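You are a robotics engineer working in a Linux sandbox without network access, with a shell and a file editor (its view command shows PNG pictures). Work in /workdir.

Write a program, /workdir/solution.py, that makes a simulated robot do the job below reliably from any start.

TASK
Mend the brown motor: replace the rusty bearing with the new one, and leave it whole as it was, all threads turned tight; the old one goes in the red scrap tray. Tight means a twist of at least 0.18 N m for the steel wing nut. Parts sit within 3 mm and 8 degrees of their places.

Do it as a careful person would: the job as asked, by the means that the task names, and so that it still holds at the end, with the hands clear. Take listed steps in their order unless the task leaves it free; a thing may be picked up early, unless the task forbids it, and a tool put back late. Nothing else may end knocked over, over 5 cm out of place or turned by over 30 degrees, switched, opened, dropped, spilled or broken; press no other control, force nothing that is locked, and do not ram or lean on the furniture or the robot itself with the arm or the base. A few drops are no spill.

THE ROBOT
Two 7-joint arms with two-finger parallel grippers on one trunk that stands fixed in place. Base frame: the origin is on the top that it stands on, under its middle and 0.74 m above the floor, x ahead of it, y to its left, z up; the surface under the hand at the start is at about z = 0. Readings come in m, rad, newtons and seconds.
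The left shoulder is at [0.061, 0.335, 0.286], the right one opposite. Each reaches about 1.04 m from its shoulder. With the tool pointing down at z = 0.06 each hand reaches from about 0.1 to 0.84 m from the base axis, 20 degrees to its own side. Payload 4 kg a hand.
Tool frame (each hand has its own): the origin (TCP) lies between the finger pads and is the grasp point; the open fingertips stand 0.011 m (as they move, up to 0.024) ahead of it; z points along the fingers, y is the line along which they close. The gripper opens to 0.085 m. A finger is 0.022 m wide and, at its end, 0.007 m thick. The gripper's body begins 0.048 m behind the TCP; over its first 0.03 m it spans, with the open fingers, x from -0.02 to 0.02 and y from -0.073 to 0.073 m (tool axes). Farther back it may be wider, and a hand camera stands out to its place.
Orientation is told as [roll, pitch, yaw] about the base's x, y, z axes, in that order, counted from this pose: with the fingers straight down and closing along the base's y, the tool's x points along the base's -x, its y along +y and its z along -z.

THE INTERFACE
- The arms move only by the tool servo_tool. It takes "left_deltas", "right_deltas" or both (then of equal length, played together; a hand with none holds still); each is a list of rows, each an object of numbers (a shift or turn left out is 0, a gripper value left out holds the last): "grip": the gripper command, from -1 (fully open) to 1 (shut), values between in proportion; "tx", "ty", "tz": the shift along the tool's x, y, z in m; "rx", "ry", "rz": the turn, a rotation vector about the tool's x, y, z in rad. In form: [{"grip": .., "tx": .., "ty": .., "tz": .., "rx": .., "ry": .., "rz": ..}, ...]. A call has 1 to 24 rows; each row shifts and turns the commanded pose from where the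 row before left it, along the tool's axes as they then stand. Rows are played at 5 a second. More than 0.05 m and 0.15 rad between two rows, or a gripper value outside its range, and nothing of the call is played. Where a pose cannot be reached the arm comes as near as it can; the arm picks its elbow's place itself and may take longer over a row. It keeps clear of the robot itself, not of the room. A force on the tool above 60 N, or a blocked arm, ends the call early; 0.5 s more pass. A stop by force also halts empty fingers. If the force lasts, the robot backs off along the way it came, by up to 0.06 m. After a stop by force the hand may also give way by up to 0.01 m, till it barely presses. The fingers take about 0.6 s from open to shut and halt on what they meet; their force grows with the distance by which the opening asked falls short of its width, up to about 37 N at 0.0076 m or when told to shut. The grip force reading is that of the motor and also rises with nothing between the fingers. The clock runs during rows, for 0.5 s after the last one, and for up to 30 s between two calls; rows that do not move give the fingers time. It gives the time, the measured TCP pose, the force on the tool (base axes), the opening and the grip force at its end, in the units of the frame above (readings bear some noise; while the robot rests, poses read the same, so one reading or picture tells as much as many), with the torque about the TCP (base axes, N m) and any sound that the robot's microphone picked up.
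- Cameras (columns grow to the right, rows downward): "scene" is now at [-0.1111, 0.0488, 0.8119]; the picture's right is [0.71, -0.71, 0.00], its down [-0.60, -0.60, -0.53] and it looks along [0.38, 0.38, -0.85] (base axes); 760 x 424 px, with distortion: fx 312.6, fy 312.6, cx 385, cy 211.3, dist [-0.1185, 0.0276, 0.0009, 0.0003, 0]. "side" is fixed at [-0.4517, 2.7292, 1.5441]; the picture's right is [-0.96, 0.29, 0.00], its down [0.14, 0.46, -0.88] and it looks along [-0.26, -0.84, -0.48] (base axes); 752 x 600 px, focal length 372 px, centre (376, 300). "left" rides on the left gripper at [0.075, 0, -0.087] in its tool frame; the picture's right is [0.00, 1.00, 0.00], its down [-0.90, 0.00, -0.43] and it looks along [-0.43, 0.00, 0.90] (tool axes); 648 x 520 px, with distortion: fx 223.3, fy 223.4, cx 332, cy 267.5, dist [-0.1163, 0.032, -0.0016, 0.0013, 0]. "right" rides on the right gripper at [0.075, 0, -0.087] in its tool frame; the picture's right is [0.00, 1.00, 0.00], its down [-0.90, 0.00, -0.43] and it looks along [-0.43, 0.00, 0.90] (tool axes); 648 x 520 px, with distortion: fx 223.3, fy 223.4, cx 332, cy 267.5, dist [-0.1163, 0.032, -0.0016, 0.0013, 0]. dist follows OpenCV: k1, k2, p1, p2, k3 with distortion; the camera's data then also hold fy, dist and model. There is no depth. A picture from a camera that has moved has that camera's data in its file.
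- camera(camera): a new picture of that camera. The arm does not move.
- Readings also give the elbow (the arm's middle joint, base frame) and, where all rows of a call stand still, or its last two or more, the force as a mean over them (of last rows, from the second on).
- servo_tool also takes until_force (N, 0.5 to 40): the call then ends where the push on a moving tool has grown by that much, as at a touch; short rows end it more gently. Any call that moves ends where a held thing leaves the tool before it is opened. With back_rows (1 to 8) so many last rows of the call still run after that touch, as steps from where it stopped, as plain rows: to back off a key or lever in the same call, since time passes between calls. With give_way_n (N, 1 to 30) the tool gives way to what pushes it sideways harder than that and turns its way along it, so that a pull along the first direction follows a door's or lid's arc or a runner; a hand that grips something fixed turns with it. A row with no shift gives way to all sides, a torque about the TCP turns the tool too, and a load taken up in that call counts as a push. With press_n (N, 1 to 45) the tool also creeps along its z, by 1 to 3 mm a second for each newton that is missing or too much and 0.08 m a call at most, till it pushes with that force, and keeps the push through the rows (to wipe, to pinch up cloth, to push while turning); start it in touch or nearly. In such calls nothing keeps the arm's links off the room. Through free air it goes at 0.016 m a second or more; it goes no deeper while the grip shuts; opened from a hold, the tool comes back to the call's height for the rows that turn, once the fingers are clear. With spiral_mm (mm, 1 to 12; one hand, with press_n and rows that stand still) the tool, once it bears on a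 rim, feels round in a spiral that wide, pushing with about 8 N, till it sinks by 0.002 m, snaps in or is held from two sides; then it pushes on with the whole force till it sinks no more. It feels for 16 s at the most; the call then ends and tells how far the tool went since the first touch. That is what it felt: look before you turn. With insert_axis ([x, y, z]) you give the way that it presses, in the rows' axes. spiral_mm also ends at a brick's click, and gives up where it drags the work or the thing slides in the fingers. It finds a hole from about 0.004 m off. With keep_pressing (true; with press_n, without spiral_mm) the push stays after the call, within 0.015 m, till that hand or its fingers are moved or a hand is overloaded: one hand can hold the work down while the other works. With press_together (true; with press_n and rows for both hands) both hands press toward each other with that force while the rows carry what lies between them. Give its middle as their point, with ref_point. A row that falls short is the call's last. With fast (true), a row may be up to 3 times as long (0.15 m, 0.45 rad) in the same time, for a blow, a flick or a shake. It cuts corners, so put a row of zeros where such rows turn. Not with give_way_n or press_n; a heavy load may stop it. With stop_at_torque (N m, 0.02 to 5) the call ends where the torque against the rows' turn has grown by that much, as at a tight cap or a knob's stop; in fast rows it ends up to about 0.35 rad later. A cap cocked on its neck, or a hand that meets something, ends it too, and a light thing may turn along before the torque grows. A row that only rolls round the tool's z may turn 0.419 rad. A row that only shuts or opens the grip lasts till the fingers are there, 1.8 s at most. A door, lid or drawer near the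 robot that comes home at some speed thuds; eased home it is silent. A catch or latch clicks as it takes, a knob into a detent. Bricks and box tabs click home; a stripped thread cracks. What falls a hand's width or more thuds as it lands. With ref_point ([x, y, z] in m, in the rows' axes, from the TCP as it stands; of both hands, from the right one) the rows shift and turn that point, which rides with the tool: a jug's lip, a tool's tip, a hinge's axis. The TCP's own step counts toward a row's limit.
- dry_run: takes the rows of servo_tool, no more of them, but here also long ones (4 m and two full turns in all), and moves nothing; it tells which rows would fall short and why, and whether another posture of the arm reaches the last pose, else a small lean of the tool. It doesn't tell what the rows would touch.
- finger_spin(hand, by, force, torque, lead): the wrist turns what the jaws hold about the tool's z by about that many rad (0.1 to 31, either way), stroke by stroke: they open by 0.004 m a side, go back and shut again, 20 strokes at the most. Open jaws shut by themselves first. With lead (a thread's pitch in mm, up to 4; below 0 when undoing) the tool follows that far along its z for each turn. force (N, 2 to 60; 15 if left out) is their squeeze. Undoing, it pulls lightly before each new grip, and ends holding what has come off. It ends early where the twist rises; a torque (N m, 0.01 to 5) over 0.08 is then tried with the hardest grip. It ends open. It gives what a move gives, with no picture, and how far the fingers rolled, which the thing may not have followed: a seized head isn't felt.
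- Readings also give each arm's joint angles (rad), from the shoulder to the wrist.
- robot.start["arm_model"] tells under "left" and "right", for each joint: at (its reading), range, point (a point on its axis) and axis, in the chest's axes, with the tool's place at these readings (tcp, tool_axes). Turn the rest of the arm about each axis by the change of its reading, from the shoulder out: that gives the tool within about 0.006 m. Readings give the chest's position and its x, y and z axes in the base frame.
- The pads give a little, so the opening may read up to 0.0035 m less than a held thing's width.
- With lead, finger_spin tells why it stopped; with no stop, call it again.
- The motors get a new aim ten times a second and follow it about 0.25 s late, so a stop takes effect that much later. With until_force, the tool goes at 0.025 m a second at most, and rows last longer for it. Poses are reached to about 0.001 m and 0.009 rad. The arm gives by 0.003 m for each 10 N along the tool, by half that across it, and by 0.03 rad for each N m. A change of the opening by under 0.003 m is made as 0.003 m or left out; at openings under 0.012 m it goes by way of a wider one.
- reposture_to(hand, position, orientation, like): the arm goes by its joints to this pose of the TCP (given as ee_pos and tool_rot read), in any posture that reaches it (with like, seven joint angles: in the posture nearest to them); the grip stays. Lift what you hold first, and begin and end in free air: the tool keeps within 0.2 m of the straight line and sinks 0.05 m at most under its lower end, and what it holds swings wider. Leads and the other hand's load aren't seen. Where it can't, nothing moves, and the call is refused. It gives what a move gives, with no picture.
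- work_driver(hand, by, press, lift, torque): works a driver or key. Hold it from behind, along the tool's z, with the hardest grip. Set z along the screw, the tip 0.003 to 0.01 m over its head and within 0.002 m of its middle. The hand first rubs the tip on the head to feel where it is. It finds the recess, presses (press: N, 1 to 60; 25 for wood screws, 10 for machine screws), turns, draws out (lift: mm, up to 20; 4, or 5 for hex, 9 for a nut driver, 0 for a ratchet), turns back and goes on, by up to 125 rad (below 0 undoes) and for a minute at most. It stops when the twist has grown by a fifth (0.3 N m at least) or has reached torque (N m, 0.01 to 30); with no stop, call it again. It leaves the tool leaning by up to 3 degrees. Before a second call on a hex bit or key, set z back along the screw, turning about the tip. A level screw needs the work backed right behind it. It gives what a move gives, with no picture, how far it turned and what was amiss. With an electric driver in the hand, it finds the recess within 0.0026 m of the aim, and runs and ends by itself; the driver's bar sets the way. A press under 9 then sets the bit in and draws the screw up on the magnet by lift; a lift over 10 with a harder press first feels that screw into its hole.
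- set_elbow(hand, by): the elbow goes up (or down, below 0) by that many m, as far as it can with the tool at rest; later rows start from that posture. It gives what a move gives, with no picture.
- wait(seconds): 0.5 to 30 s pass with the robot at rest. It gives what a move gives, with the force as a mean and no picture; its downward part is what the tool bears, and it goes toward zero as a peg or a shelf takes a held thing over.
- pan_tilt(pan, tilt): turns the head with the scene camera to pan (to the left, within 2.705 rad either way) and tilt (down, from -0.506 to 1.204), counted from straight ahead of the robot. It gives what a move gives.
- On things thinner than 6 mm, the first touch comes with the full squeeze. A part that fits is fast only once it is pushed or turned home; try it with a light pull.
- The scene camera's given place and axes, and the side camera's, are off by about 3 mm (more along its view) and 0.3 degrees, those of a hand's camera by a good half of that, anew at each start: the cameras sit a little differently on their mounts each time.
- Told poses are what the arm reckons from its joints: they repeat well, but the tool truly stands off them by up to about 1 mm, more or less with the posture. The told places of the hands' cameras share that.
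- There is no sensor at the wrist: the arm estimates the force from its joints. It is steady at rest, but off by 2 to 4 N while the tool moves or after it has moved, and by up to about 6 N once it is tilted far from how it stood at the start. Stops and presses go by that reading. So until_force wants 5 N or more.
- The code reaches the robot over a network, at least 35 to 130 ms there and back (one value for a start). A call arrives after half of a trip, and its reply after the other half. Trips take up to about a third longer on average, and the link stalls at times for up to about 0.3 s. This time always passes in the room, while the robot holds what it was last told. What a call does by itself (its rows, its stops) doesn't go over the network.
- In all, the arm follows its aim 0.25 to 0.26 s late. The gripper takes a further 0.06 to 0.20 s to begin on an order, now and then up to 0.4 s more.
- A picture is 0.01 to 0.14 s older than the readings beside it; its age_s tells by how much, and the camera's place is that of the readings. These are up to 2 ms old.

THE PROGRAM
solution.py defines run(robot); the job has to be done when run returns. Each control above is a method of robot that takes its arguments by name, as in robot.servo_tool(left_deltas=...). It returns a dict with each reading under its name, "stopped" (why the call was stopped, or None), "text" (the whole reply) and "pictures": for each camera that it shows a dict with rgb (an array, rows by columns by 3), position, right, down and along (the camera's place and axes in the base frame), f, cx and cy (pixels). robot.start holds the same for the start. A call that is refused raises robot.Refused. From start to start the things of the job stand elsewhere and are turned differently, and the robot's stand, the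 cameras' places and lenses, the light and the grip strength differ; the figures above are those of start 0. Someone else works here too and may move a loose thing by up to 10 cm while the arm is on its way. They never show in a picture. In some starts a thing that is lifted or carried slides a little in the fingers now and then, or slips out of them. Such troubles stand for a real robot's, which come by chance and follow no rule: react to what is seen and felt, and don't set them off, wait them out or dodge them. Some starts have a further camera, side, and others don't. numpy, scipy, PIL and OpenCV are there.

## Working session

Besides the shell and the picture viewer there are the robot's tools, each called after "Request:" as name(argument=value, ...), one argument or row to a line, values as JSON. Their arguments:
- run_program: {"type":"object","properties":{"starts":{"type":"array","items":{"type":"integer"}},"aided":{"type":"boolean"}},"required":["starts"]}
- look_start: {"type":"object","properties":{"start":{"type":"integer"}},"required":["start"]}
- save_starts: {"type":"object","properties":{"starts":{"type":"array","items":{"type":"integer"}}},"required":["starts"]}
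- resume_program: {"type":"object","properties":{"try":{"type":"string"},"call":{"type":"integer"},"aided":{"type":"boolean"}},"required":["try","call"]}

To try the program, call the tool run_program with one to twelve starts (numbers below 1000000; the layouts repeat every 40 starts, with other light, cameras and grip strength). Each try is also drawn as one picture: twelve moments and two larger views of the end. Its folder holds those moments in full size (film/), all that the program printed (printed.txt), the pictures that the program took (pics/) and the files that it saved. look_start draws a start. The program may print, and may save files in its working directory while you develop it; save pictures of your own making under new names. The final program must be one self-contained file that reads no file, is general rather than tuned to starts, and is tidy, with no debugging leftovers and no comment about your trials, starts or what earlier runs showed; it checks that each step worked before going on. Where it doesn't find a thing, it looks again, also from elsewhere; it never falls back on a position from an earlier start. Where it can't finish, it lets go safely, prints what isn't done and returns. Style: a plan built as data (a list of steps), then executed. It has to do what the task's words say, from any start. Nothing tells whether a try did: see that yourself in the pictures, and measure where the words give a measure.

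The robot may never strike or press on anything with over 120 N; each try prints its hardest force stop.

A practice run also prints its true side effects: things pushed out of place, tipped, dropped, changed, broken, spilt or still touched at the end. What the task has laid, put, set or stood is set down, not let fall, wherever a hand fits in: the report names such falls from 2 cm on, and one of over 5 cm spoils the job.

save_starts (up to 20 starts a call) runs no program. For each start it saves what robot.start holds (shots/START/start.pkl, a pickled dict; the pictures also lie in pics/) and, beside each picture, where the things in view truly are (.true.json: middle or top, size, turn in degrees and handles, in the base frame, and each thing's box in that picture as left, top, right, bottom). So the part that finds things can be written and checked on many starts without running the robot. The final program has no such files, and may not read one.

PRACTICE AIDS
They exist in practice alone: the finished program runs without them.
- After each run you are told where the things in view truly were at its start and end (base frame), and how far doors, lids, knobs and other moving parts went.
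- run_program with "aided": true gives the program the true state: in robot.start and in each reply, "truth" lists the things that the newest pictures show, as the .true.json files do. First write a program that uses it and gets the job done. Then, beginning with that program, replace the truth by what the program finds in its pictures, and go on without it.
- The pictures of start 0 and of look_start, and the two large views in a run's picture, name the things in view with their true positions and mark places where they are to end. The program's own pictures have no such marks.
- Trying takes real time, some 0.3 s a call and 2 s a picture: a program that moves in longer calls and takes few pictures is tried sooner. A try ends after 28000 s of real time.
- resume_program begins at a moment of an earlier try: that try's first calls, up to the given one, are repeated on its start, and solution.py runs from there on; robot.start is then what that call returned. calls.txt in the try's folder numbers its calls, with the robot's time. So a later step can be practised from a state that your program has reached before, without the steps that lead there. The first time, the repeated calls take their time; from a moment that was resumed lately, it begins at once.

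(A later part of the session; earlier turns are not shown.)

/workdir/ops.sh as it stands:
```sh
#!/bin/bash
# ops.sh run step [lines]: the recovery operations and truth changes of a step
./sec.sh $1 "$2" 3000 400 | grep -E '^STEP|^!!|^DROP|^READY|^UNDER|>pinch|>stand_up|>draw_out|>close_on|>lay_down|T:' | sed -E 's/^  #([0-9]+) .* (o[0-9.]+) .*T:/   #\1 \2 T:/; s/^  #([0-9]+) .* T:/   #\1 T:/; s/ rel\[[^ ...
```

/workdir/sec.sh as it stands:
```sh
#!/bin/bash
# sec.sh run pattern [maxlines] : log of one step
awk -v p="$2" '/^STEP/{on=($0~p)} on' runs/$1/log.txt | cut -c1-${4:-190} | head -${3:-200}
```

Request:
run_program(
  starts=[36,37,38,39,12,3],
  aided=true,
)

```text
start 36: the program ran to its end; ended at 878 s after 578 calls; force stops 0; side effects: none; picture: runs/022_start36/film.png
truly, at the start (base frame, m): new bearing middle [0.605, 0.476, 0.015], turned 86.0 degrees; motor top cover middle [0.52, 0.59, 0.072], turned -135.0 degrees; cream canopy middle [0.52, 0.59, 0.108], turned -135.0 degrees; steel wing nut middle [0.581, 0.529, 0.06], turned -135.0 degrees; steel wing nut middle [0.542, 0.674, 0.06], turned -135.0 degrees; steel wing nut middle [0.436, 0.568, 0.06], turned -135.0 degrees; red scrap tray top [0.262, 0.472, 0.013], turned 3.0 degrees; blue work t-shirt middle [0.293, 0.114, 0.044], its own corners (two of the hem, then the upper outer ends) [[0.222, 0.174, 0.003], [0.313, 0.119, 0.002], [0.148, 0.083, 0.012], [0.287, 0.204, 0.001]], the middle of its top edge [0.348, 0.014, 0.004], 12% lying open; ceiling fan motor middle [0.52, 0.59, 0.071], turned -135.0 degrees; bright starting coil middle [0.187, -0.074, 0.034], turned -45.0 degrees; dark running coil middle [0.138, -0.025, 0.034], turned -45.0 degrees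; ceiling fan job board middle [0.53, 0.58, 0.016], turned -135.0 degrees; dark running coil middle [0.152, -0.11, 0.034], turned -45.0 degrees; bright starting coil middle [0.103, -0.06, 0.034], turned -45.0 degrees; bright starting coil middle [0.117, -0.145, 0.034], turned -45.0 degrees; red scrap tray middle [0.262, 0.472, 0.02], turned 3.0 degrees
truly, at the end (base frame, m): new bearing middle [0.582, 0.65, 0.056], turned 80.0 degrees; motor top cover middle [0.521, 0.592, 0.072], turned -148.0 degrees; cream canopy middle [0.595, 0.742, 0.021], turned -106.0 degrees; steel wing nut middle [0.567, 0.518, 0.06], turned -102.0 degrees; steel wing nut middle [0.561, 0.668, 0.06], turned -162.0 degrees; steel wing nut middle [0.435, 0.588, 0.06], turned -148.0 degrees; red scrap tray top [0.262, 0.473, 0.013], turned 3.0 degrees; ceiling fan motor middle [0.521, 0.591, 0.071], turned -148.0 degrees; blue work t-shirt middle [0.293, 0.114, 0.044], its own corners (two of the hem, then the upper outer ends) [[0.222, 0.174, 0.003], [0.313, 0.119, 0.002], [0.148, 0.083, 0.012], [0.287, 0.204, 0.001]], the middle of its top edge [0.348, 0.014, 0.004], 12% lying open; ceiling fan job board middle [0.532, 0.581, 0.016], turned -135.0 degrees; ceiling fan leaflet middle [0.728, 0.348, 0.133], turned -138.0 degrees; bright starting coil middle [0.187, -0.074, 0.034], turned -45.0 degrees; dark running coil middle [0.138, -0.025, 0.034], turned -45.0 degrees; dark running coil middle [0.152, -0.11, 0.034], turned -45.0 degrees; bright starting coil middle [0.103, -0.06, 0.034], turned -45.0 degrees; red scrap tray middle [0.262, 0.473, 0.02], turned 3.0 degrees
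bearing off: the fingers met something beside the new bearing
bearing off: the fingers met something beside the new bearing
bearing off: the fingers met something beside the new bearing
tip bearing: the fingers met something beside the new bearing
tip bearing: the fingers met something beside the new bearing
tip bearing: the fingers met something beside the new bearing
bearing under: the fingers met something beside the new bearing
bearing under: the fingers met something beside the new bearing
bearing under: the fingers met something beside the new bearing
nut off: the fingers met something beside the first wing nut
nut off: the fingers met something beside the first wing nut
nut off: the fingers met something beside the first wing nut
nut under: stopped in row 4 (left hand): the held thing left the tool; the commanded pose is now the measured 
freeing the hand: the first wing nut slipped out
nut under: the arm does not get to its place
nut under: stopped in row 5 (left hand): the held thing left the tool; the commanded pose is now the measured 
freeing the hand: the first wing nut slipped out
ready nut u: stopped in row 5 (left hand): the held thing left the tool; the commanded pose is now the measure
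freeing the hand: the first wing nut slipped out
ready nut u: stopped in row 3 (left hand): the held thing left the tool; the commanded pose is now the measure
freeing the hand: the first wing nut slipped out
ready nut u: stopped in row 3 (left hand): the held thing left the tool; the commanded pose is now the measure
freeing the hand: the first wing nut slipped out
The motor is mended.

start 37: the program ran to its end; ended at 1061 s after 611 calls; force stops 0; side effects: none; picture: runs/022_start37/film.png
truly, at the start (base frame, m): new bearing middle [0.255, 0.542, 0.015], turned -162.0 degrees; motor top cover middle [0.484, 0.555, 0.072], turned -135.0 degrees; cream canopy middle [0.484, 0.555, 0.108], turned -135.0 degrees; steel wing nut middle [0.546, 0.494, 0.06], turned -135.0 degrees; steel wing nut middle [0.507, 0.639, 0.06], turned -135.0 degrees; steel wing nut middle [0.401, 0.533, 0.06], turned -135.0 degrees; red scrap tray top [0.226, 0.417, 0.013], turned -135.0 degrees; blue work t-shirt middle [0.258, 0.078, 0.044], its own corners (two of the hem, then the upper outer ends) [[0.186, 0.139, 0.003], [0.278, 0.084, 0.002], [0.113, 0.047, 0.012], [0.252, 0.168, 0.001]], the middle of its top edge [0.313, -0.021, 0.004], 12% lying open; ceiling fan motor middle [0.484, 0.555, 0.071], turned -135.0 degrees; bright starting coil middle [0.152, -0.11, 0.034], turned -45.0 degrees; ceiling fan job board middle [0.495, 0.544, 0.016], turned -135.0 degrees; dark running coil middle [0.103, -0.06, 0.034], turned -45.0 degrees; red scrap tray middle [0.226, 0.417, 0.02], turned -135.0 degrees; dark running coil middle [0.117, -0.145, 0.034], turned -45.0 degrees; ceiling fan leaflet middle [0.751, 0.346, 0.133], turned -137.0 degrees
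truly, at the end (base frame, m): new bearing middle [0.36, 0.453, 0.015], turned 13.0 degrees; motor top cover middle [0.485, 0.555, 0.072], turned -135.0 degrees; cream canopy middle [0.63, 0.666, 0.021], turned -55.0 degrees; steel wing nut middle [0.546, 0.493, 0.06], turned -135.0 degrees; steel wing nut middle [0.587, 0.734, 0.018], turned 171.0 degrees; steel wing nut middle [0.402, 0.533, 0.06], turned -135.0 degrees; red scrap tray top [0.227, 0.417, 0.013], turned -135.0 degrees; blue work t-shirt middle [0.258, 0.078, 0.044], its own corners (two of the hem, then the upper outer ends) [[0.186, 0.139, 0.003], [0.278, 0.084, 0.002], [0.113, 0.047, 0.012], [0.252, 0.168, 0.001]], the middle of its top edge [0.313, -0.021, 0.004], 12% lying open; ceiling fan motor middle [0.485, 0.554, 0.071], turned -135.0 degrees; ceiling fan job board middle [0.496, 0.544, 0.016], turned -135.0 degrees; bright starting coil middle [0.152, -0.11, 0.034], turned -45.0 degrees; dark running coil middle [0.103, -0.06, 0.034], turned -45.0 degrees; dark running coil middle [0.117, -0.145, 0.034], turned -45.0 degrees; bright starting coil middle [0.067, -0.095, 0.034], turned -45.0 degrees
bearing under: stopped in row 3 (left hand): the held thing left the tool; the commanded pose is now the measu
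freeing the hand: the new bearing slipped out
bearing under: stopped in row 11 (left hand): the held thing left the tool; the commanded pose is now the meas
freeing the hand: the new bearing slipped out
bearing under: stopped in row 4 (left hand): the held thing left the tool; the commanded pose is now the measu
freeing the hand: the new bearing slipped out
The motor is mended.

start 38: the program ran to its end; ended at 1101 s after 600 calls; force stops 0; side effects: none; picture: runs/022_start38/film.png
truly, at the start (base frame, m): new bearing middle [0.593, 0.472, 0.015], turned 58.0 degrees; motor top cover middle [0.52, 0.59, 0.072], turned -135.0 degrees; cream canopy middle [0.52, 0.59, 0.108], turned -135.0 degrees; steel wing nut middle [0.581, 0.529, 0.06], turned -135.0 degrees; steel wing nut middle [0.542, 0.674, 0.06], turned -135.0 degrees; steel wing nut middle [0.436, 0.568, 0.06], turned -135.0 degrees; red scrap tray top [0.262, 0.452, 0.013], turned -135.0 degrees; blue work t-shirt middle [0.293, 0.114, 0.044], its own corners (two of the hem, then the upper outer ends) [[0.222, 0.174, 0.003], [0.313, 0.119, 0.002], [0.148, 0.083, 0.012], [0.287, 0.204, 0.001]], the middle of its top edge [0.348, 0.014, 0.004], 12% lying open; ceiling fan motor middle [0.52, 0.59, 0.071], turned -135.0 degrees; bright starting coil middle [0.187, -0.074, 0.034], turned -45.0 degrees; red scrap tray middle [0.262, 0.452, 0.02], turned -135.0 degrees; dark running coil middle [0.138, -0.025, 0.034], turned -45.0 degrees; ceiling fan job board middle [0.53, 0.58, 0.016], turned -135.0 degrees; dark running coil middle [0.152, -0.11, 0.034], turned -45.0 degrees; bright starting coil middle [0.103, -0.06, 0.034], turned -45.0 degrees; bright starting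 coil middle [0.117, -0.145, 0.034], turned -45.0 degrees
truly, at the end (base frame, m): new bearing middle [0.641, 0.678, 0.015], turned -68.0 degrees; motor top cover middle [0.515, 0.584, 0.077], turned -137.0 degrees; cream canopy middle [0.678, 0.597, 0.021], turned -44.0 degrees; steel wing nut middle [0.573, 0.522, 0.057], turned -137.0 degrees; steel wing nut middle [0.388, 0.511, 0.018], turned 5.0 degrees; steel wing nut middle [0.43, 0.565, 0.071], turned -178.0 degrees; rusty bearing middle [0.515, 0.584, 0.079], turned -130.0 degrees; red scrap tray top [0.262, 0.451, 0.013], turned -135.0 degrees; ceiling fan motor middle [0.515, 0.584, 0.076], turned -137.0 degrees; ceiling fan job board middle [0.531, 0.577, 0.016], turned -135.0 degrees; red scrap tray middle [0.262, 0.451, 0.02], turned -135.0 degrees; blue work t-shirt middle [0.293, 0.114, 0.044], its own corners (two of the hem, then the upper outer ends) [[0.222, 0.174, 0.003], [0.313, 0.119, 0.002], [0.148, 0.083, 0.012], [0.287, 0.204, 0.001]], the middle of its top edge [0.348, 0.014, 0.004], 12% lying open; bright starting coil middle [0.187, -0.074, 0.034], turned -45.0 degrees; dark running coil middle [0.138, -0.025, 0.034], turned -45.0 degrees; dark running coil middle [0.152, -0.11, 0.034], turned -45.0 degrees; bright starting coil middle [0.103, -0.06, 0.034], turned -45.0 degrees
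ready nut u: the arm does not get to its place
ready nut u: stopped in row 3 (left hand): the held thing left the tool; the commanded pose is now the measure
freeing the hand: the first wing nut slipped out
ready nut u: stopped in row 5 (left hand): the held thing left the tool; the commanded pose is now the measure
freeing the hand: the first wing nut slipped out
The motor is mended.

start 39: the program ran to its end; ended at 1170 s after 765 calls; force stops 0; side effects: wc motor was pushed out of place; picture: runs/022_start39/film.png
truly, at the start (base frame, m): new bearing middle [0.356, 0.453, 0.015], turned -41.0 degrees; motor top cover middle [0.484, 0.555, 0.072], turned -135.0 degrees; cream canopy middle [0.484, 0.555, 0.108], turned -135.0 degrees; steel wing nut middle [0.546, 0.494, 0.06], turned -135.0 degrees; steel wing nut middle [0.507, 0.639, 0.06], turned -135.0 degrees; steel wing nut middle [0.401, 0.533, 0.06], turned -135.0 degrees; red scrap tray top [0.25, 0.421, 0.013], turned 49.0 degrees; blue work t-shirt middle [0.258, 0.079, 0.044], its own corners (two of the hem, then the upper outer ends) [[0.186, 0.139, 0.003], [0.278, 0.084, 0.002], [0.113, 0.047, 0.012], [0.251, 0.169, 0.001]], the middle of its top edge [0.313, -0.021, 0.004], 12% lying open; bright starting coil middle [0.152, -0.11, 0.034], turned -45.0 degrees; ceiling fan motor middle [0.484, 0.555, 0.071], turned -135.0 degrees; dark running coil middle [0.103, -0.06, 0.034], turned -45.0 degrees; dark running coil middle [0.117, -0.145, 0.034], turned -45.0 degrees; ceiling fan job board middle [0.495, 0.544, 0.016], turned -135.0 degrees; red scrap tray middle [0.25, 0.421, 0.02], turned 49.0 degrees; bright starting coil middle [0.067, -0.095, 0.034],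 turned -45.0 degrees; bright starting coil middle [0.081, -0.18, 0.034], turned -45.0 degrees
truly, at the end (base frame, m): new bearing middle [0.364, 0.459, 0.015], turned -178.0 degrees; motor top cover middle [0.51, 0.59, 0.082], turned 153.0 degrees; cream canopy middle [0.413, 0.38, 0.021], turned -38.0 degrees; steel wing nut middle [0.475, 0.513, 0.061], turned 153.0 degrees; steel wing nut middle [0.597, 0.596, 0.088], turned -177.0 degrees; steel wing nut middle [0.466, 0.663, 0.063], turned 153.0 degrees; red scrap tray top [0.255, 0.423, 0.013], turned 49.0 degrees; ceiling fan motor middle [0.51, 0.59, 0.081], turned 153.0 degrees; blue work t-shirt middle [0.258, 0.079, 0.044], its own corners (two of the hem, then the upper outer ends) [[0.186, 0.139, 0.003], [0.278, 0.084, 0.002], [0.113, 0.047, 0.012], [0.251, 0.169, 0.001]], the middle of its top edge [0.313, -0.021, 0.004], 12% lying open; ceiling fan job board middle [0.5, 0.545, 0.016], turned -135.0 degrees; ceiling fan leaflet middle [0.738, 0.327, 0.133], turned -131.0 degrees; bright starting coil middle [0.152, -0.11, 0.034], turned -45.0 degrees; dark running coil middle [0.103, -0.06, 0.034], turned -45.0 degrees; dark running coil middle [0.117, -0.145, 0.034], turned -45.0 degrees; bright starting coil middle [0.067, -0.095, 0.034], turned -45.0 degrees; bright starting coil middle [0.081, -0.18, 0.034], turned -45.0 degrees
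tip canopy: the fingers missed the canopy
bearing under: the new bearing does not come to rest on its spot
bearing under: the arm does not get to its place
nut off: the arm does not get to its place
nut off: the arm does not get to its place
nut off: the arm does not get to its place
nut under: the arm does not get to its place
nut under: the arm does not get to its place
nut under: the arm does not get to its place
ready nut u: the arm does not get to its place
ready nut u: the arm does not get to its place
ready nut u: stopped in row 11 (left hand): the held thing left the tool; the commanded pose is now the measur
freeing the hand: the first wing nut slipped out
The motor is mended.

start 12: the program ran to its end; ended at 996 s after 599 calls; force stops 0; side effects: none; picture: runs/022_start12/film.png
truly, at the start (base frame, m): new bearing middle [0.298, 0.536, 0.019], turned 25.0 degrees; motor top cover middle [0.484, 0.555, 0.072], turned -135.0 degrees; cream canopy middle [0.484, 0.555, 0.108], turned -135.0 degrees; steel wing nut middle [0.546, 0.494, 0.06], turned -135.0 degrees; steel wing nut middle [0.507, 0.639, 0.06], turned -135.0 degrees; steel wing nut middle [0.401, 0.533, 0.06], turned -135.0 degrees; red scrap tray top [0.226, 0.417, 0.013], turned -135.0 degrees; blue work t-shirt middle [0.258, 0.078, 0.044], its own corners (two of the hem, then the upper outer ends) [[0.186, 0.139, 0.003], [0.278, 0.084, 0.002], [0.113, 0.047, 0.012], [0.252, 0.168, 0.001]], the middle of its top edge [0.313, -0.021, 0.004], 12% lying open; bright starting coil middle [0.152, -0.11, 0.034], turned -45.0 degrees; ceiling fan motor middle [0.484, 0.555, 0.071], turned -135.0 degrees; dark running coil middle [0.103, -0.06, 0.034], turned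 -45.0 degrees; dark running coil middle [0.117, -0.145, 0.034], turned -45.0 degrees; ceiling fan job board middle [0.495, 0.544, 0.016], turned -135.0 degrees; red scrap tray middle [0.226, 0.417, 0.02], turned -135.0 degrees
truly, at the end (base frame, m): new bearing middle [0.486, 0.711, 0.015], turned 78.0 degrees; motor top cover middle [0.484, 0.555, 0.072], turned -136.0 degrees; cream canopy middle [0.598, 0.698, 0.021], turned 107.0 degrees; steel wing nut middle [0.545, 0.493, 0.06], turned -135.0 degrees; steel wing nut middle [0.666, 0.625, 0.018], turned -159.0 degrees; steel wing nut middle [0.401, 0.533, 0.06], turned -135.0 degrees; red scrap tray top [0.226, 0.417, 0.013], turned -135.0 degrees; ceiling fan motor middle [0.484, 0.555, 0.071], turned -136.0 degrees; blue work t-shirt middle [0.258, 0.078, 0.044], its own corners (two of the hem, then the upper outer ends) [[0.186, 0.139, 0.003], [0.278, 0.084, 0.002], [0.113, 0.047, 0.012], [0.252, 0.168, 0.001]], the middle of its top edge [0.313, -0.021, 0.004], 12% lying open; ceiling fan job board middle [0.494, 0.544, 0.016], turned -135.0 degrees; bright starting coil middle [0.152, -0.11, 0.034], turned -45.0 degrees; dark running coil middle [0.103, -0.06, 0.034], turned -45.0 degrees; ceiling fan leaflet middle [0.719, 0.286, 0.133], turned -128.0 degrees; dark running coil middle [0.117, -0.145, 0.034], turned -45.0 degrees
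tip bearing: the arm does not get to its place
bearing under: the fingers missed the new bearing
The motor is mended.

start 3: the program ran to its end; ended at 1080 s after 654 calls; force stops 0; side effects: none; picture: runs/022_start3/film.png
truly, at the start (base frame, m): new bearing middle [0.357, 0.457, 0.015], turned -147.0 degrees; motor top cover middle [0.484, 0.555, 0.072], turned -135.0 degrees; cream canopy middle [0.484, 0.555, 0.108], turned -135.0 degrees; steel wing nut middle [0.546, 0.494, 0.06], turned -135.0 degrees; steel wing nut middle [0.507, 0.639, 0.06], turned -135.0 degrees; steel wing nut middle [0.401, 0.533, 0.06], turned -135.0 degrees; red scrap tray top [0.221, 0.472, 0.013], turned -148.0 degrees; blue work t-shirt middle [0.258, 0.079, 0.044], its own corners (two of the hem, then the upper outer ends) [[0.186, 0.139, 0.003], [0.278, 0.084, 0.002], [0.113, 0.047, 0.012], [0.251, 0.169, 0.001]], the middle of its top edge [0.313, -0.021, 0.004], 12% lying open; ceiling fan motor middle [0.484, 0.555, 0.071], turned -135.0 degrees; red scrap tray middle [0.221, 0.472, 0.02], turned -148.0 degrees; ceiling fan job board middle [0.495, 0.544, 0.016], turned -135.0 degrees; bright starting coil middle [0.152, -0.11, 0.034], turned -45.0 degrees; dark running coil middle [0.103, -0.06, 0.034], turned -45.0 degrees
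truly, at the end (base frame, m): new bearing middle [0.579, 0.743, 0.015], turned 67.0 degrees; motor top cover middle [0.484, 0.555, 0.072], turned -135.0 degrees; cream canopy middle [0.633, 0.66, 0.021], turned 94.0 degrees; steel wing nut middle [0.546, 0.494, 0.06], turned -135.0 degrees; steel wing nut middle [0.657, 0.576, 0.018], turned -129.0 degrees; steel wing nut middle [0.401, 0.532, 0.06], turned -133.0 degrees; red scrap tray top [0.221, 0.472, 0.013], turned -148.0 degrees; ceiling fan motor middle [0.484, 0.555, 0.071], turned -135.0 degrees; ceiling fan job board middle [0.495, 0.544, 0.016], turned -135.0 degrees; ceiling fan leaflet middle [0.752, 0.355, 0.133], turned -141.0 degrees; blue work t-shirt middle [0.258, 0.079, 0.044], its own corners (two of the hem, then the upper outer ends) [[0.186, 0.139, 0.003], [0.278, 0.084, 0.002], [0.113, 0.047, 0.012], [0.251, 0.169, 0.001]], the middle of its top edge [0.313, -0.021, 0.004], 12% lying open; bright starting coil middle [0.152, -0.11, 0.034], turned -45.0 degrees; dark running coil middle [0.103, -0.06, 0.034], turned -45.0 degrees
tip canopy: the fingers missed the canopy
bearing off: the new bearing is held fast
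bearing off: the new bearing is held fast
bearing off: the new bearing is held fast
tip bearing: the new bearing is held fast
The motor is mended.
```

```bash
cd /workdir; ./ops.sh 022_start39 'bearing under|ready bearing u' 70
```

```text
STEP bearing under 454
 >close_on brg P([338.9 365 9] t0.0@0 s1.00 h0) -3.2430
 >lay_down [606 624.3 9] -3.3669
!! bearing under: the brg does not come to rest on its spot
 >lay_down [643.8 557.9 9] -3.0930
 >close_on brg P([607.6 569.2 9] t0.0@0 s1.00 h0) -3.0930
 >lay_down [612.6 501 9] -2.8419
 >pinch brg P([612.4 502.1 9] t0.0@0 s1.00 h0) -3.5446 0.6000
!! bearing under: the arm does not get to its place
 >close_on brg P([612.4 502 9] t0.0@0 s1.00 h0) -3.0930
 >lay_down [446.9 420.9 9] -3.2091
   #549 o50.4 T:crecan[409 378 21]t0y-38
 >pinch brg P([446.4 420.9 9] t0.0@0 s1.00 h0) -1.8375 -0.6000
UNDER brg
STEP ready bearing u 566
 >draw_out brg P([454.3 450.3 9] t0.0@0 s0.86 h0)
 >pinch brg P([454.3 450.3 9] t0.0@0 s0.86 h0) -1.8433 -0.5000 [-0.4 -1.3 0]
 >lay_down [367.8 457.9 9] -3.0930
   #588 o33.2 T:newbea[444 437 82]t147y-167
   #589 o33.2 T:newbea[361 457 39]t152y-178
   #591 o50.4 T:newbea[359 457 15]t180y-177
READY brg P([359 458.2 9] t0.0@0 s1.00 h0)
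```

```bash
cd /workdir && ./ops.sh 022_start38 'nut under|ready nut u' 70
```

```text
STEP nut under 495
 >close_on nut P([586.8 743.5 9] t0.0@75 s0.68 h75) -3.4034
 >lay_down [541.8 451.1 9] -4.4117
 >pinch nut P([540.7 450.4 9] t0.0@0 s0.67 h15) -4.5398 0.6000
UNDER nut
STEP ready nut u 527
 >draw_out nut P([534.5 490.6 9] t0.0@0 s0.99 h18)
 >pinch nut P([534.5 490.6 9] t0.0@0 s0.99 h18) -1.4030 -0.5000 [1.9 -11 0]
!! ready nut u: the arm does not get to its place
   #547 o56 T:motcov[523 586 72]t0y-130 crecan[678 597 21]t0y-44 stenut[589 530 60]t0y-130 stenut[441 556 60]t
 >draw_out nut P([535.5 487.6 9] t0.0@0 s0.88 h18)
 >pinch nut P([535.5 487.6 9] t0.0@0 s0.88 h18) -1.3974 -0.5000 [1.4 -7.9 0]
   #557 o2.9 T:stenut[536 494 18]t1y100
 >lay_down [391.7 510.9 9] -3.0580
   #560 o2.9 T:stenut[542 470 54]t40y20
   #561 o2.9 T:stenut[393 511 40]t28y5
   #563 o24.1 T:stenut[388 510 18]t0y5
 >pinch nut P([441.4 556.7 51] t0.0@0 s0.78 h141) -3.4080
 >lay_down [371.7 586.9 9] -3.0580
   #577 o9.3 T:motcov[525 588 76]t4y-131 stenut[589 530 60]t4y-131 stenut[443 560 69]t4y-170 rusbea[526 587 77
!! ready nut u: stopped in row 3 (left hand): the held thing left the tool; the commanded pose is now the meas
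 >lay_down [371.7 586.9 9] -3.0580
   #579 o0 T:motcov[522 587 72]t0y-132 stenut[586 529 60]t0y-132 stenut[440 560 60]t0y-172 rusbea[522 587 74]t
!! freeing the hand: the nut slipped out
 >pinch nut P([439.8 560.9 51] t0.0@0 s0.79 h99) -3.4080
 >lay_down [371.7 588.9 9] -3.0580
   #593 o12.5 T:motcov[525 587 80]t8y-133 stenut[586 527 61]t8y-133 stenut[441 561 81]t8y-173 rusbea[525 587 8
   #594 o0 T:motcov[515 584 77]t6y-137 stenut[573 522 57]t6y-137 stenut[430 565 71]t6y-178 rusbea[515 584 79]t
!! ready nut u: stopped in row 5 (left hand): the held thing left the tool; the commanded pose is now the meas
!! freeing the hand: the nut slipped out
!! The motor is mended.
```

```bash
cd /workdir && ./sec.sh 022_start38 'ready nut u' 400 230 | grep -v -E 'best_match|fit_shape' | head -32; echo; ./sec.sh 022_start39 'bearing under' 900 200 | grep -v -E 'best_match|fit_shape|fit_edges|PIC' | awk '/>lay_down \[606/{c=10} />pinch new bearing P\(\[612/{c=14} c-->0'
```

```text
STEP ready nut u at call 527 cpu 181
 >locate first wing nut
  #528 982s 1r  [541.9 444.7 123.4] r7,-599,1.737 F-1,-1,-2 M-0.08 o42.9  
  #529 984s 5r  [542.4 444.5 123.1] r-602,-52,-3.039 F2,-1,-0 M0.34 o42.9  
  #530 986s 10r  [464.0 464.3 175.6] r-5,-3,-3.059 F1,0,-3 M-0.20 o42.9  
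  #532 PIC v84
  #533 991s 6r  [478.3 385.5 175.0] r-5,-3,-3.059 F-0,2,-0 M-0.35 o42.9  
  #535 PIC v85
 >draw_out first wing nut P([534.5 490.6 9.0] t0.0@0 s0.99 h18)
 >pinch first wing nut P([534.5 490.6 9.0] t0.0@0 s0.99 h18) -1.4030 -0.5000 [1.9 -11.0 0.0]
  #536 993s 1r  [478.3 385.5 175.0] r-5,-3,-3.059 F-0,2,-0 M-0.34 o42.9  
  #537 995s 6r  [477.9 385.1 175.2] r-2,3,-1.400 F-1,0,-1 M-0.09 o42.9  
  #538 999s 9r  [541.6 447.3 89.0] r-6,501,-1.403 F2,-1,-3 M-0.03 o42.9  
 >settle [541.9 446.7 89.4] .
  #539 1002s 13r until_=8 [535.7 475.8 36.8] r-6,501,-1.403 F1,2,-2 M0.04 o42.9  
  #540 1004s 8r until_=7 [535.7 481.9 36.7] r-7,496,-1.402 F1,-4,-1 M0.21 o43.2  
 >settle [535.2 486.0 36.7] .
  #541 1005s 2r  [535.8 482.1 36.8] r-9,491,-1.402 F1,-11,0 M0.34 o43.2  
  #542 1006s 2r  [535.9 482.2 36.7] r-3,494,-1.400 F1,-16,1 M0.53 o43.5  
  #543 1008s 2r  [535.9 482.3 36.9] r-4,489,-1.401 F3,-21,-1 M0.62 o43.5  
  #544 1008s 2r  [536.0 482.6 36.6] r-5,491,-1.396 F2,-27,-0 M0.72 o44.1  
!! ready nut u: the arm does not get to its place
 >recover 
  #546 1011s 1r  [536.0 482.7 37.0] r-7,485,-1.398 F0,1,-2 M-0.15 o56.0  
  #547 1013s 7r  [532.0 497.8 176.0] r4,513,-1.401 F2,2,-4 M-0.10 o56.0   T:motcov[523.0 586.0 72.0]t0y-130 rel[-9.0 88.2 -104.0] crecan[678.0 597.0 21.0]t0y-44 rel[146.0 99.2 -155.0] stenut[589.0 530.0 60.0]t0y-130 rel[57.0 32.2 
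 >locate first wing nut
  #548 1015s 6r  [532.6 498.5 175.8] r-513,-44,-3.049 F2,-2,-3 M-0.03 o56.0  
  #549 1018s 10r  [476.0 385.4 173.8] r-9,-5,-3.065 F0,0,-1 M-0.06 o56.0  
  #551 PIC v86
 >draw_out first wing nut P([535.5 487.6 9.0] t0.0@0 s0.88 h18)
 >pinch first wing nut P([535.5 487.6 9.0] t0.0@0 s0.88 h18) -1.3974 -0.5000 [1.4 -7.9 0.0]
  #552 1022s 1r  [476.1 385.4 173.8] r-9,-5,-3.065 F0,0,-1 M-0.06 o42.9  

 >lay_down [606.0 624.3 9.0] -3.3669
  #473 781s 3r  [339.2 365.0 67.7] r0,-2,3.039 F0,-1,-2 M-0.17 o34.8  
  #474 786s 24r  [565.8 581.0 141.2] r-6,-4,2.913 F-1,-1,-2 M-0.02 o34.8  ['left hand out of reach, approached as far as the arm can: row 21 (row 21: joint 1 at its e']
  #475 787s 5r  [567.2 580.8 140.9] r-7,-4,2.904 F-1,-1,-2 M-0.08 o34.8  ['left hand out of reach, approached as far as the arm can: row 1 (row 1: joint 1 at its end']
  #476 792s 24r until_=6 [567.7 581.3 76.1] r-5,-4,2.902 F-2,-0,-0 M-0.06 o34.8 TOUCH 
!! bearing under: the new bearing does not come to rest on its spot
 >recover 
 =free_spot new bearing (([593.8 739.9 9.0] 0.0960)) -> [643.8 557.9 9.0]
 >lay_down [643.8 557.9 9.0] -3.0930
  #478 794s 4r  [567.2 581.0 119.1] r-5,-4,2.904 F-1,-0,-3 M-0.14 o34.8  
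 >pinch new bearing P([612.4 502.1 9.0] t0.0@0 s1.00 h0) -3.5446 0.6000
  #517 855s 1r  [608.4 500.9 175.0] r0,0,-3.091 F-1,-1,-1 M-0.21 o47.6  
  #518 856s 3r  [608.9 501.8 174.8] r5,-1,2.737 F-1,-0,-2 M-0.16 o47.6  
  #519 859s 11r  [646.2 485.2 84.1] r-12,-368,2.744 F-1,-1,-1 M-0.45 o47.6  ['left hand out of reach, approached as far as the arm can: row 8 (row 8: joint 1 at its end']
 >settle [646.0 485.9 84.0] .
  #520 860s 3r  [645.8 484.0 83.8] r-17,-375,2.745 F-2,-1,-2 M-0.20 o47.6  ['left hand out of reach, approached as far as the arm can: row 1 (row 1: joint 1 at its end']
  #521 860s 3r  [645.4 482.9 84.0] r-21,-384,2.738 F-2,-0,-2 M-0.23 o47.6  ['left hand out of reach, approached as far as the arm can: row 1 (row 1: joint 1 at its end']
  #522 861s 3r  [645.5 481.3 83.9] r-19,-405,2.729 F-2,-0,-2 M-0.23 o47.6  ['left hand out of reach, approached as far as the arm can: row 1 (row 1: joint 1 at its end']
  #523 862s 3r  [645.4 481.3 83.9] r-23,-412,2.731 F-1,-1,-1 M-0.15 o47.6  ['left hand out of reach, approached as far as the arm can: row 1 (row 1: joint 1 at its end']
!! bearing under: the arm does not get to its place
 >recover 
  #525 864s 1r  [645.5 481.1 83.7] r-23,-412,2.731 F-1,-0,-1 M-0.16 o59.6  
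  #526 865s 5r  [644.9 479.6 101.9] r-31,-410,2.726 F-0,-1,-1 M-0.25 o59.6  ['left hand out of reach, approached as far as the arm can: row 2 (row 2: joint 1 at its end']
 >locate new bearing
```

```bash
cd /workdir && ./sec.sh 022_start39 'nut off' 400 230 | grep -v -E 'best_match|fit_shape' | head -32; ./ops.sh 022_start39 'nut under|ready nut u' 50
```

```text
STEP nut off at call 599 cpu 206
  #600 995s 7r  [408.8 552.0 175.1] r-2,5,-3.096 F-1,-1,-2 M-0.23 o50.4  
  #602 PIC v94
 =fit_edges (v94) . P([483.8 555.9 48.0] t0.0@0 s0.73 h0) 2 -> P([484.2 556.2 48.0] t0.0@0 s0.77 h0)
 =threefold_angle v94 . [484.2 556.2 59.0] -> (1.3085 0.8328)
  #603 998s 6r  [424.5 605.9 175.5] r-10,7,-3.089 F-1,-1,-2 M-0.08 o50.4  ['left hand out of reach, approached as far as the arm can: row 3 (row 3: joint 1 at its end']
  #605 PIC v95
 >close_on first wing nut P([506.4 639.9 51.0] t0.0@0 s0.71 h135) -2.3562
  #606 1000s 1r  [424.5 605.9 175.8] r-9,8,-3.098 F-1,0,-1 M-0.03 o24.4  
  #607 1002s 3r  [424.8 605.8 175.8] r-3,9,-2.349 F1,-2,-1 M-0.07 o24.4  
  #608 1002s 6r  [427.8 606.2 174.2] r-4,11,-2.360 F-0,0,-1 M-0.16 o24.4  ['left hand out of reach, approached as far as the arm can: row 1 (row 1: joint 1 at its end']
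 >settle [506.4 639.9 103.0] .
  #609 1003s 4r  [432.4 607.6 171.9] r-3,19,-2.360 F-1,1,-1 M-0.13 o24.4  ['left hand out of reach, approached as far as the arm can: row 1 (row 1: joint 1 at its end']
  #610 1004s 4r  [435.7 607.0 169.7] r-2,19,-2.360 F-1,0,-0 M-0.15 o24.4  ['left hand out of reach, approached as far as the arm can: row 1 (row 1: joint 1 at its end']
  #611 1005s 4r  [438.0 608.2 168.4] r-3,19,-2.368 F-1,0,-1 M-0.10 o24.4  ['left hand out of reach, approached as far as the arm can: row 1 (row 1: joint 1 at its end']
  #612 1005s 4r  [440.9 608.9 166.8] r-4,17,-2.368 F-1,0,-1 M-0.17 o24.4  ['left hand out of reach, approached as far as the arm can: row 1 (row 1: joint 1 at its end']
!! nut off: the arm does not get to its place
 >recover 
  #614 1007s 1r  [440.9 608.9 166.9] r-3,19,-2.369 F-1,0,-1 M-0.17 o36.4  
  #615 1008s 1r  [440.5 609.0 175.2] r-3,19,-2.370 F-0,0,-2 M-0.13 o36.4  
  #616 1010s 3r  [440.5 608.6 175.0] r-21,12,-3.098 F-2,-1,-2 M0.01 o36.4  
  #617 1011s 5r  [409.1 552.1 174.5] r-2,3,-3.096 F-0,0,-2 M-0.13 o36.4  
  #619 PIC v96
 =fit_edges (v96) . P([484.2 556.2 48.0] t0.0@0 s0.74 h0) 2 -> P([484.5 555.9 48.0] t0.0@0 s0.95 h0)
 =threefold_angle v96 . [484.5 555.9 59.0] -> (1.3080 0.8421)
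  #620 1014s 6r  [424.5 605.8 174.7] r-7,5,-3.096 F0,-0,-0 M-0.06 o36.4  ['left hand out of reach, approached as far as the arm can: row 3 (row 3: joint 1 at its end']
  #622 PIC v97
 >close_on first wing nut P([506.3 639.6 51.0] t0.0@0 s0.72 h135) -2.3562
  #623 1016s 1r  [424.5 605.5 174.9] r-7,5,-3.096 F0,-0,-0 M-0.06 o24.4  
  #624 1018s 3r  [424.4 605.4 175.0] r-5,7,-2.353 F-2,-0,-1 M-0.07 o24.4  
  #625 1019s 6r  [431.5 607.3 169.2] r-5,14,-2.353 F-1,-0,-1 M0.10 o24.4  ['left hand out of reach, approached as far as the arm can: row 1 (row 1: joint 1 at its end']
 >settle [506.3 639.6 103.0] .
STEP nut under 649
 >pinch nut P([506.3 639.8 51] t0.0@0 s0.65 h135) -2.4430
!! nut under: the arm does not get to its place
 >pinch nut P([505.9 639.8 51] t0.0@0 s0.65 h135) -2.4430
!! nut under: the arm does not get to its place
 >pinch nut P([506 640.1 51] t0.0@0 s0.57 h135) -4.3430
!! nut under: the arm does not get to its place
STEP ready nut u 700
 >pinch nut P([505.7 640.1 51] t0.0@0 s0.55 h135) -2.4430
!! ready nut u: the arm does not get to its place
 >pinch nut P([505.6 640.3 51] t0.0@0 s0.52 h134) -4.3430
!! ready nut u: the arm does not get to its place
 >pinch nut P([505.7 639.8 51] t0.0@0 s0.82 h135) -2.4430
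 >lay_down [651.8 589.9 9] -3.0930
   #757 o13.2 T:motcov[482 549 78]t6y-134 stenut[545 490 61]t6y-134 stenut[504 634 75]t6y-134 stenut[399 527 6
   #758 o12.8 T:stenut[543 490 64]t6y-135 stenut[398 529 59]t6y-135 ceimot[481 550 77]t6y-135
   #759 o0 T:newbea[364 459 15]t180y-178 motcov[510 591 82]t12y153 crecan[413 380 21]t0y-38 stenut[475 514 62]
!! ready nut u: stopped in row 11 (left hand): the held thing left the tool; the commanded pose is now the mea
 T:stenut[475 513 61]t12y153
!! freeing the hand: the nut slipped out
!! The motor is mended.
```

```bash
cd /workdir && for r in runs/01[5-9]_start* runs/02*_start*; do n=$(grep -c 'out of reach' $r/log.txt); [ "$n" != 0 ] && echo "$r $n $(grep -m1 'out of reach' $r/log.txt | cut -c1-190)"; done; ls runs/022_start39 | head -30; grep -n 'out of reach' runs/022_start39/log.txt | cut -c1-200 | head -8
```

```text
runs/015_start0 4   #366 719s 9r  [794.0 710.1 173.8] r-127,352,-3.021 F0,-1,-1 M0.01 o12.0  ['left hand out of reach, approached as far as the arm can: row 3 (row 3: joint 4 at its end']
runs/016_start20 1   #460 866s 8r  [810.8 695.6 175.0] r-225,335,2.974 F0,-1,3 M-0.08 o69.9  ['left hand out of reach, approached as far as the arm can: row 2 (row 2: joint 4 at its end']
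runs/017_start0 1   #323 524s 5r  [677.5 656.7 251.2] r-14,53,-3.000 F1,0,0 M-0.17 o74.7  ['left hand out of reach, approached as far as the arm can: row 5 (row 5: joint 4 at its end']
runs/017_start1 2   #112 210s 8r  [644.0 642.8 74.4] r-431,15,-2.131 F0,-1,1 M-0.05 o12.8  ['left hand out of reach, approached as far as the arm can: row 4 (row 4: joint 4 at its end'] T:stenut[637.0 647.0 5
runs/017_start11 7   #112 208s 8r  [641.0 701.4 68.7] r124,-47,2.695 F3,1,-1 M-0.01 o12.8  ['left hand out of reach, approached as far as the arm can: row 2 (row 2: joint 4 at its end'] T:stenut[640.0 699.0 51
runs/017_start15 10   #262 437s 9r  [314.5 432.0 93.3] r4,197,-2.555 F-0,-0,-1 M-0.04 o42.8  ['left hand out of reach, approached as far as the arm can: row 7 (row 7: joint 4 at its end']
runs/017_start6 2   #139 246s 8r  [634.1 639.3 71.0] r279,-11,2.543 F1,1,-2 M-0.01 o12.8  ['left hand out of reach, approached as far as the arm can: row 3 (row 3: joint 4 at its end'] T:stenut[632.0 635.0 54
runs/019_start6 1   #359 710s 10r  [94.2 410.4 175.9] r333,-134,3.113 F0,0,-1 M-0.19 o12.0  ['left hand out of reach, approached as far as the arm can: row 7 (row 7: the arm would meet']
runs/020_start25 14   #240 374s 11r  [375.6 256.0 82.8] r-2,-281,1.562 F-1,0,0 M-0.07 o47.2  ['left hand out of reach, approached as far as the arm can: row 7 (row 7: the arm would meet']
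runs/020_start26 6   #553 927s 10r  [575.1 664.9 90.3] r17,-394,-2.276 F1,-1,0 M-0.18 o43.2  ['left hand out of reach, approached as far as the arm can: row 8 (row 8: joint 6 at its end']
runs/020_start27 7   #276 450s 11r  [363.7 253.5 83.3] r-3,-375,1.578 F-1,2,-2 M-0.01 o47.6  ['left hand out of reach, approached as far as the arm can: row 8 (row 8: the arm would meet']
runs/020_start29 26   #298 480s 11r  [418.8 264.8 82.9] r-2,-281,1.667 F2,0,-0 M0.15 o47.5  ['left hand out of reach, approached as far as the arm can: row 7 (row 7: the arm would meet']
runs/020_start31 6   #294 454s 11r  [384.1 257.0 82.6] r2,-380,1.756 F-0,-3,1 M-0.13 o47.5  ['left hand out of reach, approached as far as the arm can: row 8 (row 8: the arm would meet']
runs/022_start12 4   #261 411s 2r  [631.4 560.1 82.7] r26,-576,-1.906 F1,0,2 M-0.03 o49.9  ['left hand out of reach, approached as far as the arm can: row 1 (row 1: joint 4, 6 at its ']
runs/022_start36 6   #479 736s 8r  [605.4 691.1 95.5] r33,-251,-2.327 F-2,1,1 M0.14 o42.7  ['left hand out of reach, approached as far as the arm can: row 6 (row 6: joint 4 at its end']
runs/022_start37 9   #396 670s 12r  [378.9 263.7 88.3] r0,-367,1.707 F1,-1,1 M0.11 o47.6  ['left hand out of reach, approached as far as the arm can: row 9 (row 9: the arm would meet']
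runs/022_start39 72   #346 570s 11r  [354.7 246.2 82.8] r-2,-434,1.593 F-2,2,-0 M-0.16 o47.6  ['left hand out of reach, approached as far as the arm can: row 8 (row 8: the arm would meet']
calls.txt
film
film.png
log.txt
pics
printed.txt
solution.py
state0.pkl
state1.pkl
state10.pkl
state11.pkl
state12.pkl
state13.pkl
state14.pkl
state2.pkl
state3.pkl
state4.pkl
state5.pkl
state6.pkl
state7.pkl
state8.pkl
state9.pkl
v1.pkl
v10.pkl
v100.pkl
v101.pkl
v102.pkl
v103.pkl
v104.pkl
v105.pkl
531:  #346 570s 11r  [354.7 246.2 82.8] r-2,-434,1.593 F-2,2,-0 M-0.16 o47.6  ['left hand out of reach, approached as far as the arm can: row 8 (row 8: the arm would meet']
533:  #347 571s 3r  [354.4 246.3 82.9] r-2,-434,1.593 F-2,2,-0 M-0.15 o47.6  ['left hand out of reach, approached as far as the arm can: row 1 (row 1: the arm would meet']
534:  #348 572s 3r  [354.4 246.3 82.9] r-2,-434,1.593 F-2,2,-0 M-0.16 o47.6  ['left hand out of reach, approached as far as the arm can: row 1 (row 1: the arm would meet']
535:  #349 573s 3r  [354.4 246.3 82.9] r-2,-434,1.593 F-2,2,-0 M-0.15 o47.6  ['left hand out of reach, approached as far as the arm can: row 1 (row 1: the arm would meet']
536:  #350 573s 3r  [354.4 246.3 82.9] r-2,-434,1.593 F-2,2,-0 M-0.15 o47.6  ['left hand out of reach, approached as far as the arm can: row 1 (row 1: the arm would meet']
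542:  #355 581s 3r  [353.4 280.0 41.4] r0,-612,1.590 F-2,0,-2 M-0.11 o34.4  ['left hand out of reach, approached as far as the arm can: row 1 (row 1: the arm would meet']
749:  #474 786s 24r  [565.8 581.0 141.2] r-6,-4,2.913 F-1,-1,-2 M-0.02 o34.8  ['left hand out of reach, approached as far as the arm can: row 21 (row 21: joint 1 at its e']
750:  #475 787s 5r  [567.2 580.8 140.9] r-7,-4,2.904 F-1,-1,-2 M-0.08 o34.8  ['left hand out of reach, approached as far as the arm can: row 1 (row 1: joint 1 at its end']
```

```bash
cd /workdir && ./sec.sh 022_start3 'jam bearing|bearing off|tip bearing' 900 190 | grep -v -E 'best_match|fit_shape|PIC' | awk '/DROPPED|>close_on.* 1[0-9][0-9]\.[0-9]\]/{c=11} c-->0' | head -64
```

```text
DROPPED on shaft new bearing
STEP bearing off at call 234 cpu 74
 >locate new bearing
  #235 377s 6r  [417.6 513.3 175.2] r2,4,-2.576 F2,1,0 M-0.01 o50.4  
  #238 380s 1r  [417.4 513.2 182.4] r2,4,-2.576 F1,1,1 M-0.07 o50.4  
  #239 381s 5r  [474.1 546.7 182.5] r2,2,-2.576 F0,0,1 M-0.06 o50.4  
 =fit_edges (v40 v41) . P([481.6 558.6 65.2] t28.6@-45 s0.38 h0) 5 -> P([482.6 559.9 65.8] t33.0@-60 s0.39 h0)
  #242 389s 7r  [344.6 506.0 175.1] r2,4,-2.576 F2,1,2 M-0.09 o50.4  
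  #245 392s 5r  [390.8 535.5 175.0] r2,2,-2.576 F1,1,1 M-0.04 o50.4  
 =fit_edges (v42 v43) . P([404.4 539.0 56.6] t28.6@90 s0.92 h0) 5 -> P([404.0 538.2 59.5] t36.5@82 s0.97 h0)
 =grip_yaw new bearing P([404.0 538.2 59.5] t36.5@82 s0.97 h0) -> -1.7260
DROPPED tipped new bearing 1
```

```bash
cd /workdir && for s in 37 12 3 38; do echo == $s; ./ops.sh 022_start$s 'ready canopy|ready bearing [^u]' 26 | grep -v '^STEP'; done
```

```text
== 37
READY canopy P([606.9 646.5 9] t0.0@0 s0.93 h0)
 >stand_up brg P([412.2 297.3 26.5] t90.0@41 s0.67 h41)
 >pinch brg P([412.2 297.3 26.5] t90.0@41 s0.67 h41) -2.4312
 >lay_down [374.7 304.1 9] -4.5830
   #334 o34.7 T:newbea[417 300 59]t90y-174
 >stand_up brg P([374.3 296.8 26.5] t90.0@96 s0.66 h96)
 >pinch brg P([374.3 296.8 26.5] t90.0@96 s0.66 h96) -1.4708
 >lay_down [374.7 304.1 9] -4.5830
   #369 o34.7 T:newbea[374 302 59]t90y8
 >stand_up brg P([374.2 297.3 26.5] t90.0@98 s0.66 h98)
 >pinch brg P([374.2 297.3 26.5] t90.0@98 s0.66 h98) -4.5756 0.6100
   #407 o34.7 T:newbea[373 304 26]t90y8
   #409 o34.7 T:newbea[376 286 60]t9y-25
   #411 o50.3 T:newbea[376 287 15]t0y-25
READY brg P([375.9 286.5 9] t0.0@0 s1.00 h0)
== 12
READY canopy P([608.4 713.9 9] t0.0@0 s0.97 h0)
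READY brg P([646.6 525.6 9] t0.0@0 s1.00 h0)
== 3
READY canopy P([628.7 627.5 9] t0.0@0 s0.97 h0)
 >stand_up brg P([377.1 322 26.5] t90.0@171 s0.69 h171)
 >pinch brg P([377.1 322 26.5] t90.0@171 s0.69 h171) -3.3034
 >lay_down [384 304.9 9] -1.7760
 >stand_up brg P([382.8 299.3 26.5] t90.0@79 s0.72 h79)
 >pinch brg P([382.8 299.3 26.5] t90.0@79 s0.72 h79) -1.7576
 >lay_down [394 304.9 9] -1.9760
 >stand_up brg P([390.1 300.3 26.5] t90.0@67 s0.67 h67)
 >pinch brg P([390.1 300.3 26.5] t90.0@67 s0.67 h67) -1.9694 0.6100
   #468 o34.8 T:newbea[400 322 62]t177y82
   #470 o50.4 T:newbea[399 322 15]t180y81
READY brg P([398.5 322.4 9] t0.0@0 s0.99 h0)
== 38
READY canopy P([616.2 691.3 9] t0.0@0 s0.91 h0)
 >stand_up brg P([393 369.1 26.5] t90.0@39 s0.65 h39)
 >pinch brg P([393 369.1 26.5] t90.0@39 s0.65 h39) -2.4680
   #337 o34.8 T:newbea[397 373 26]t90y-52
 >lay_down [409.7 370.9 9] -1.4580
 >stand_up brg P([409.4 365.8 26.5] t90.0@96 s0.66 h96)
 >pinch brg P([409.4 365.8 26.5] t90.0@96 s0.66 h96) -1.4708 0.6100
   #365 o34.8 T:newbea[407 391 62]t3y5
   #367 o50.5 T:newbea[407 390 15]t0y5
READY brg P([407 390.8 9] t0.0@0 s1.00 h0)
```

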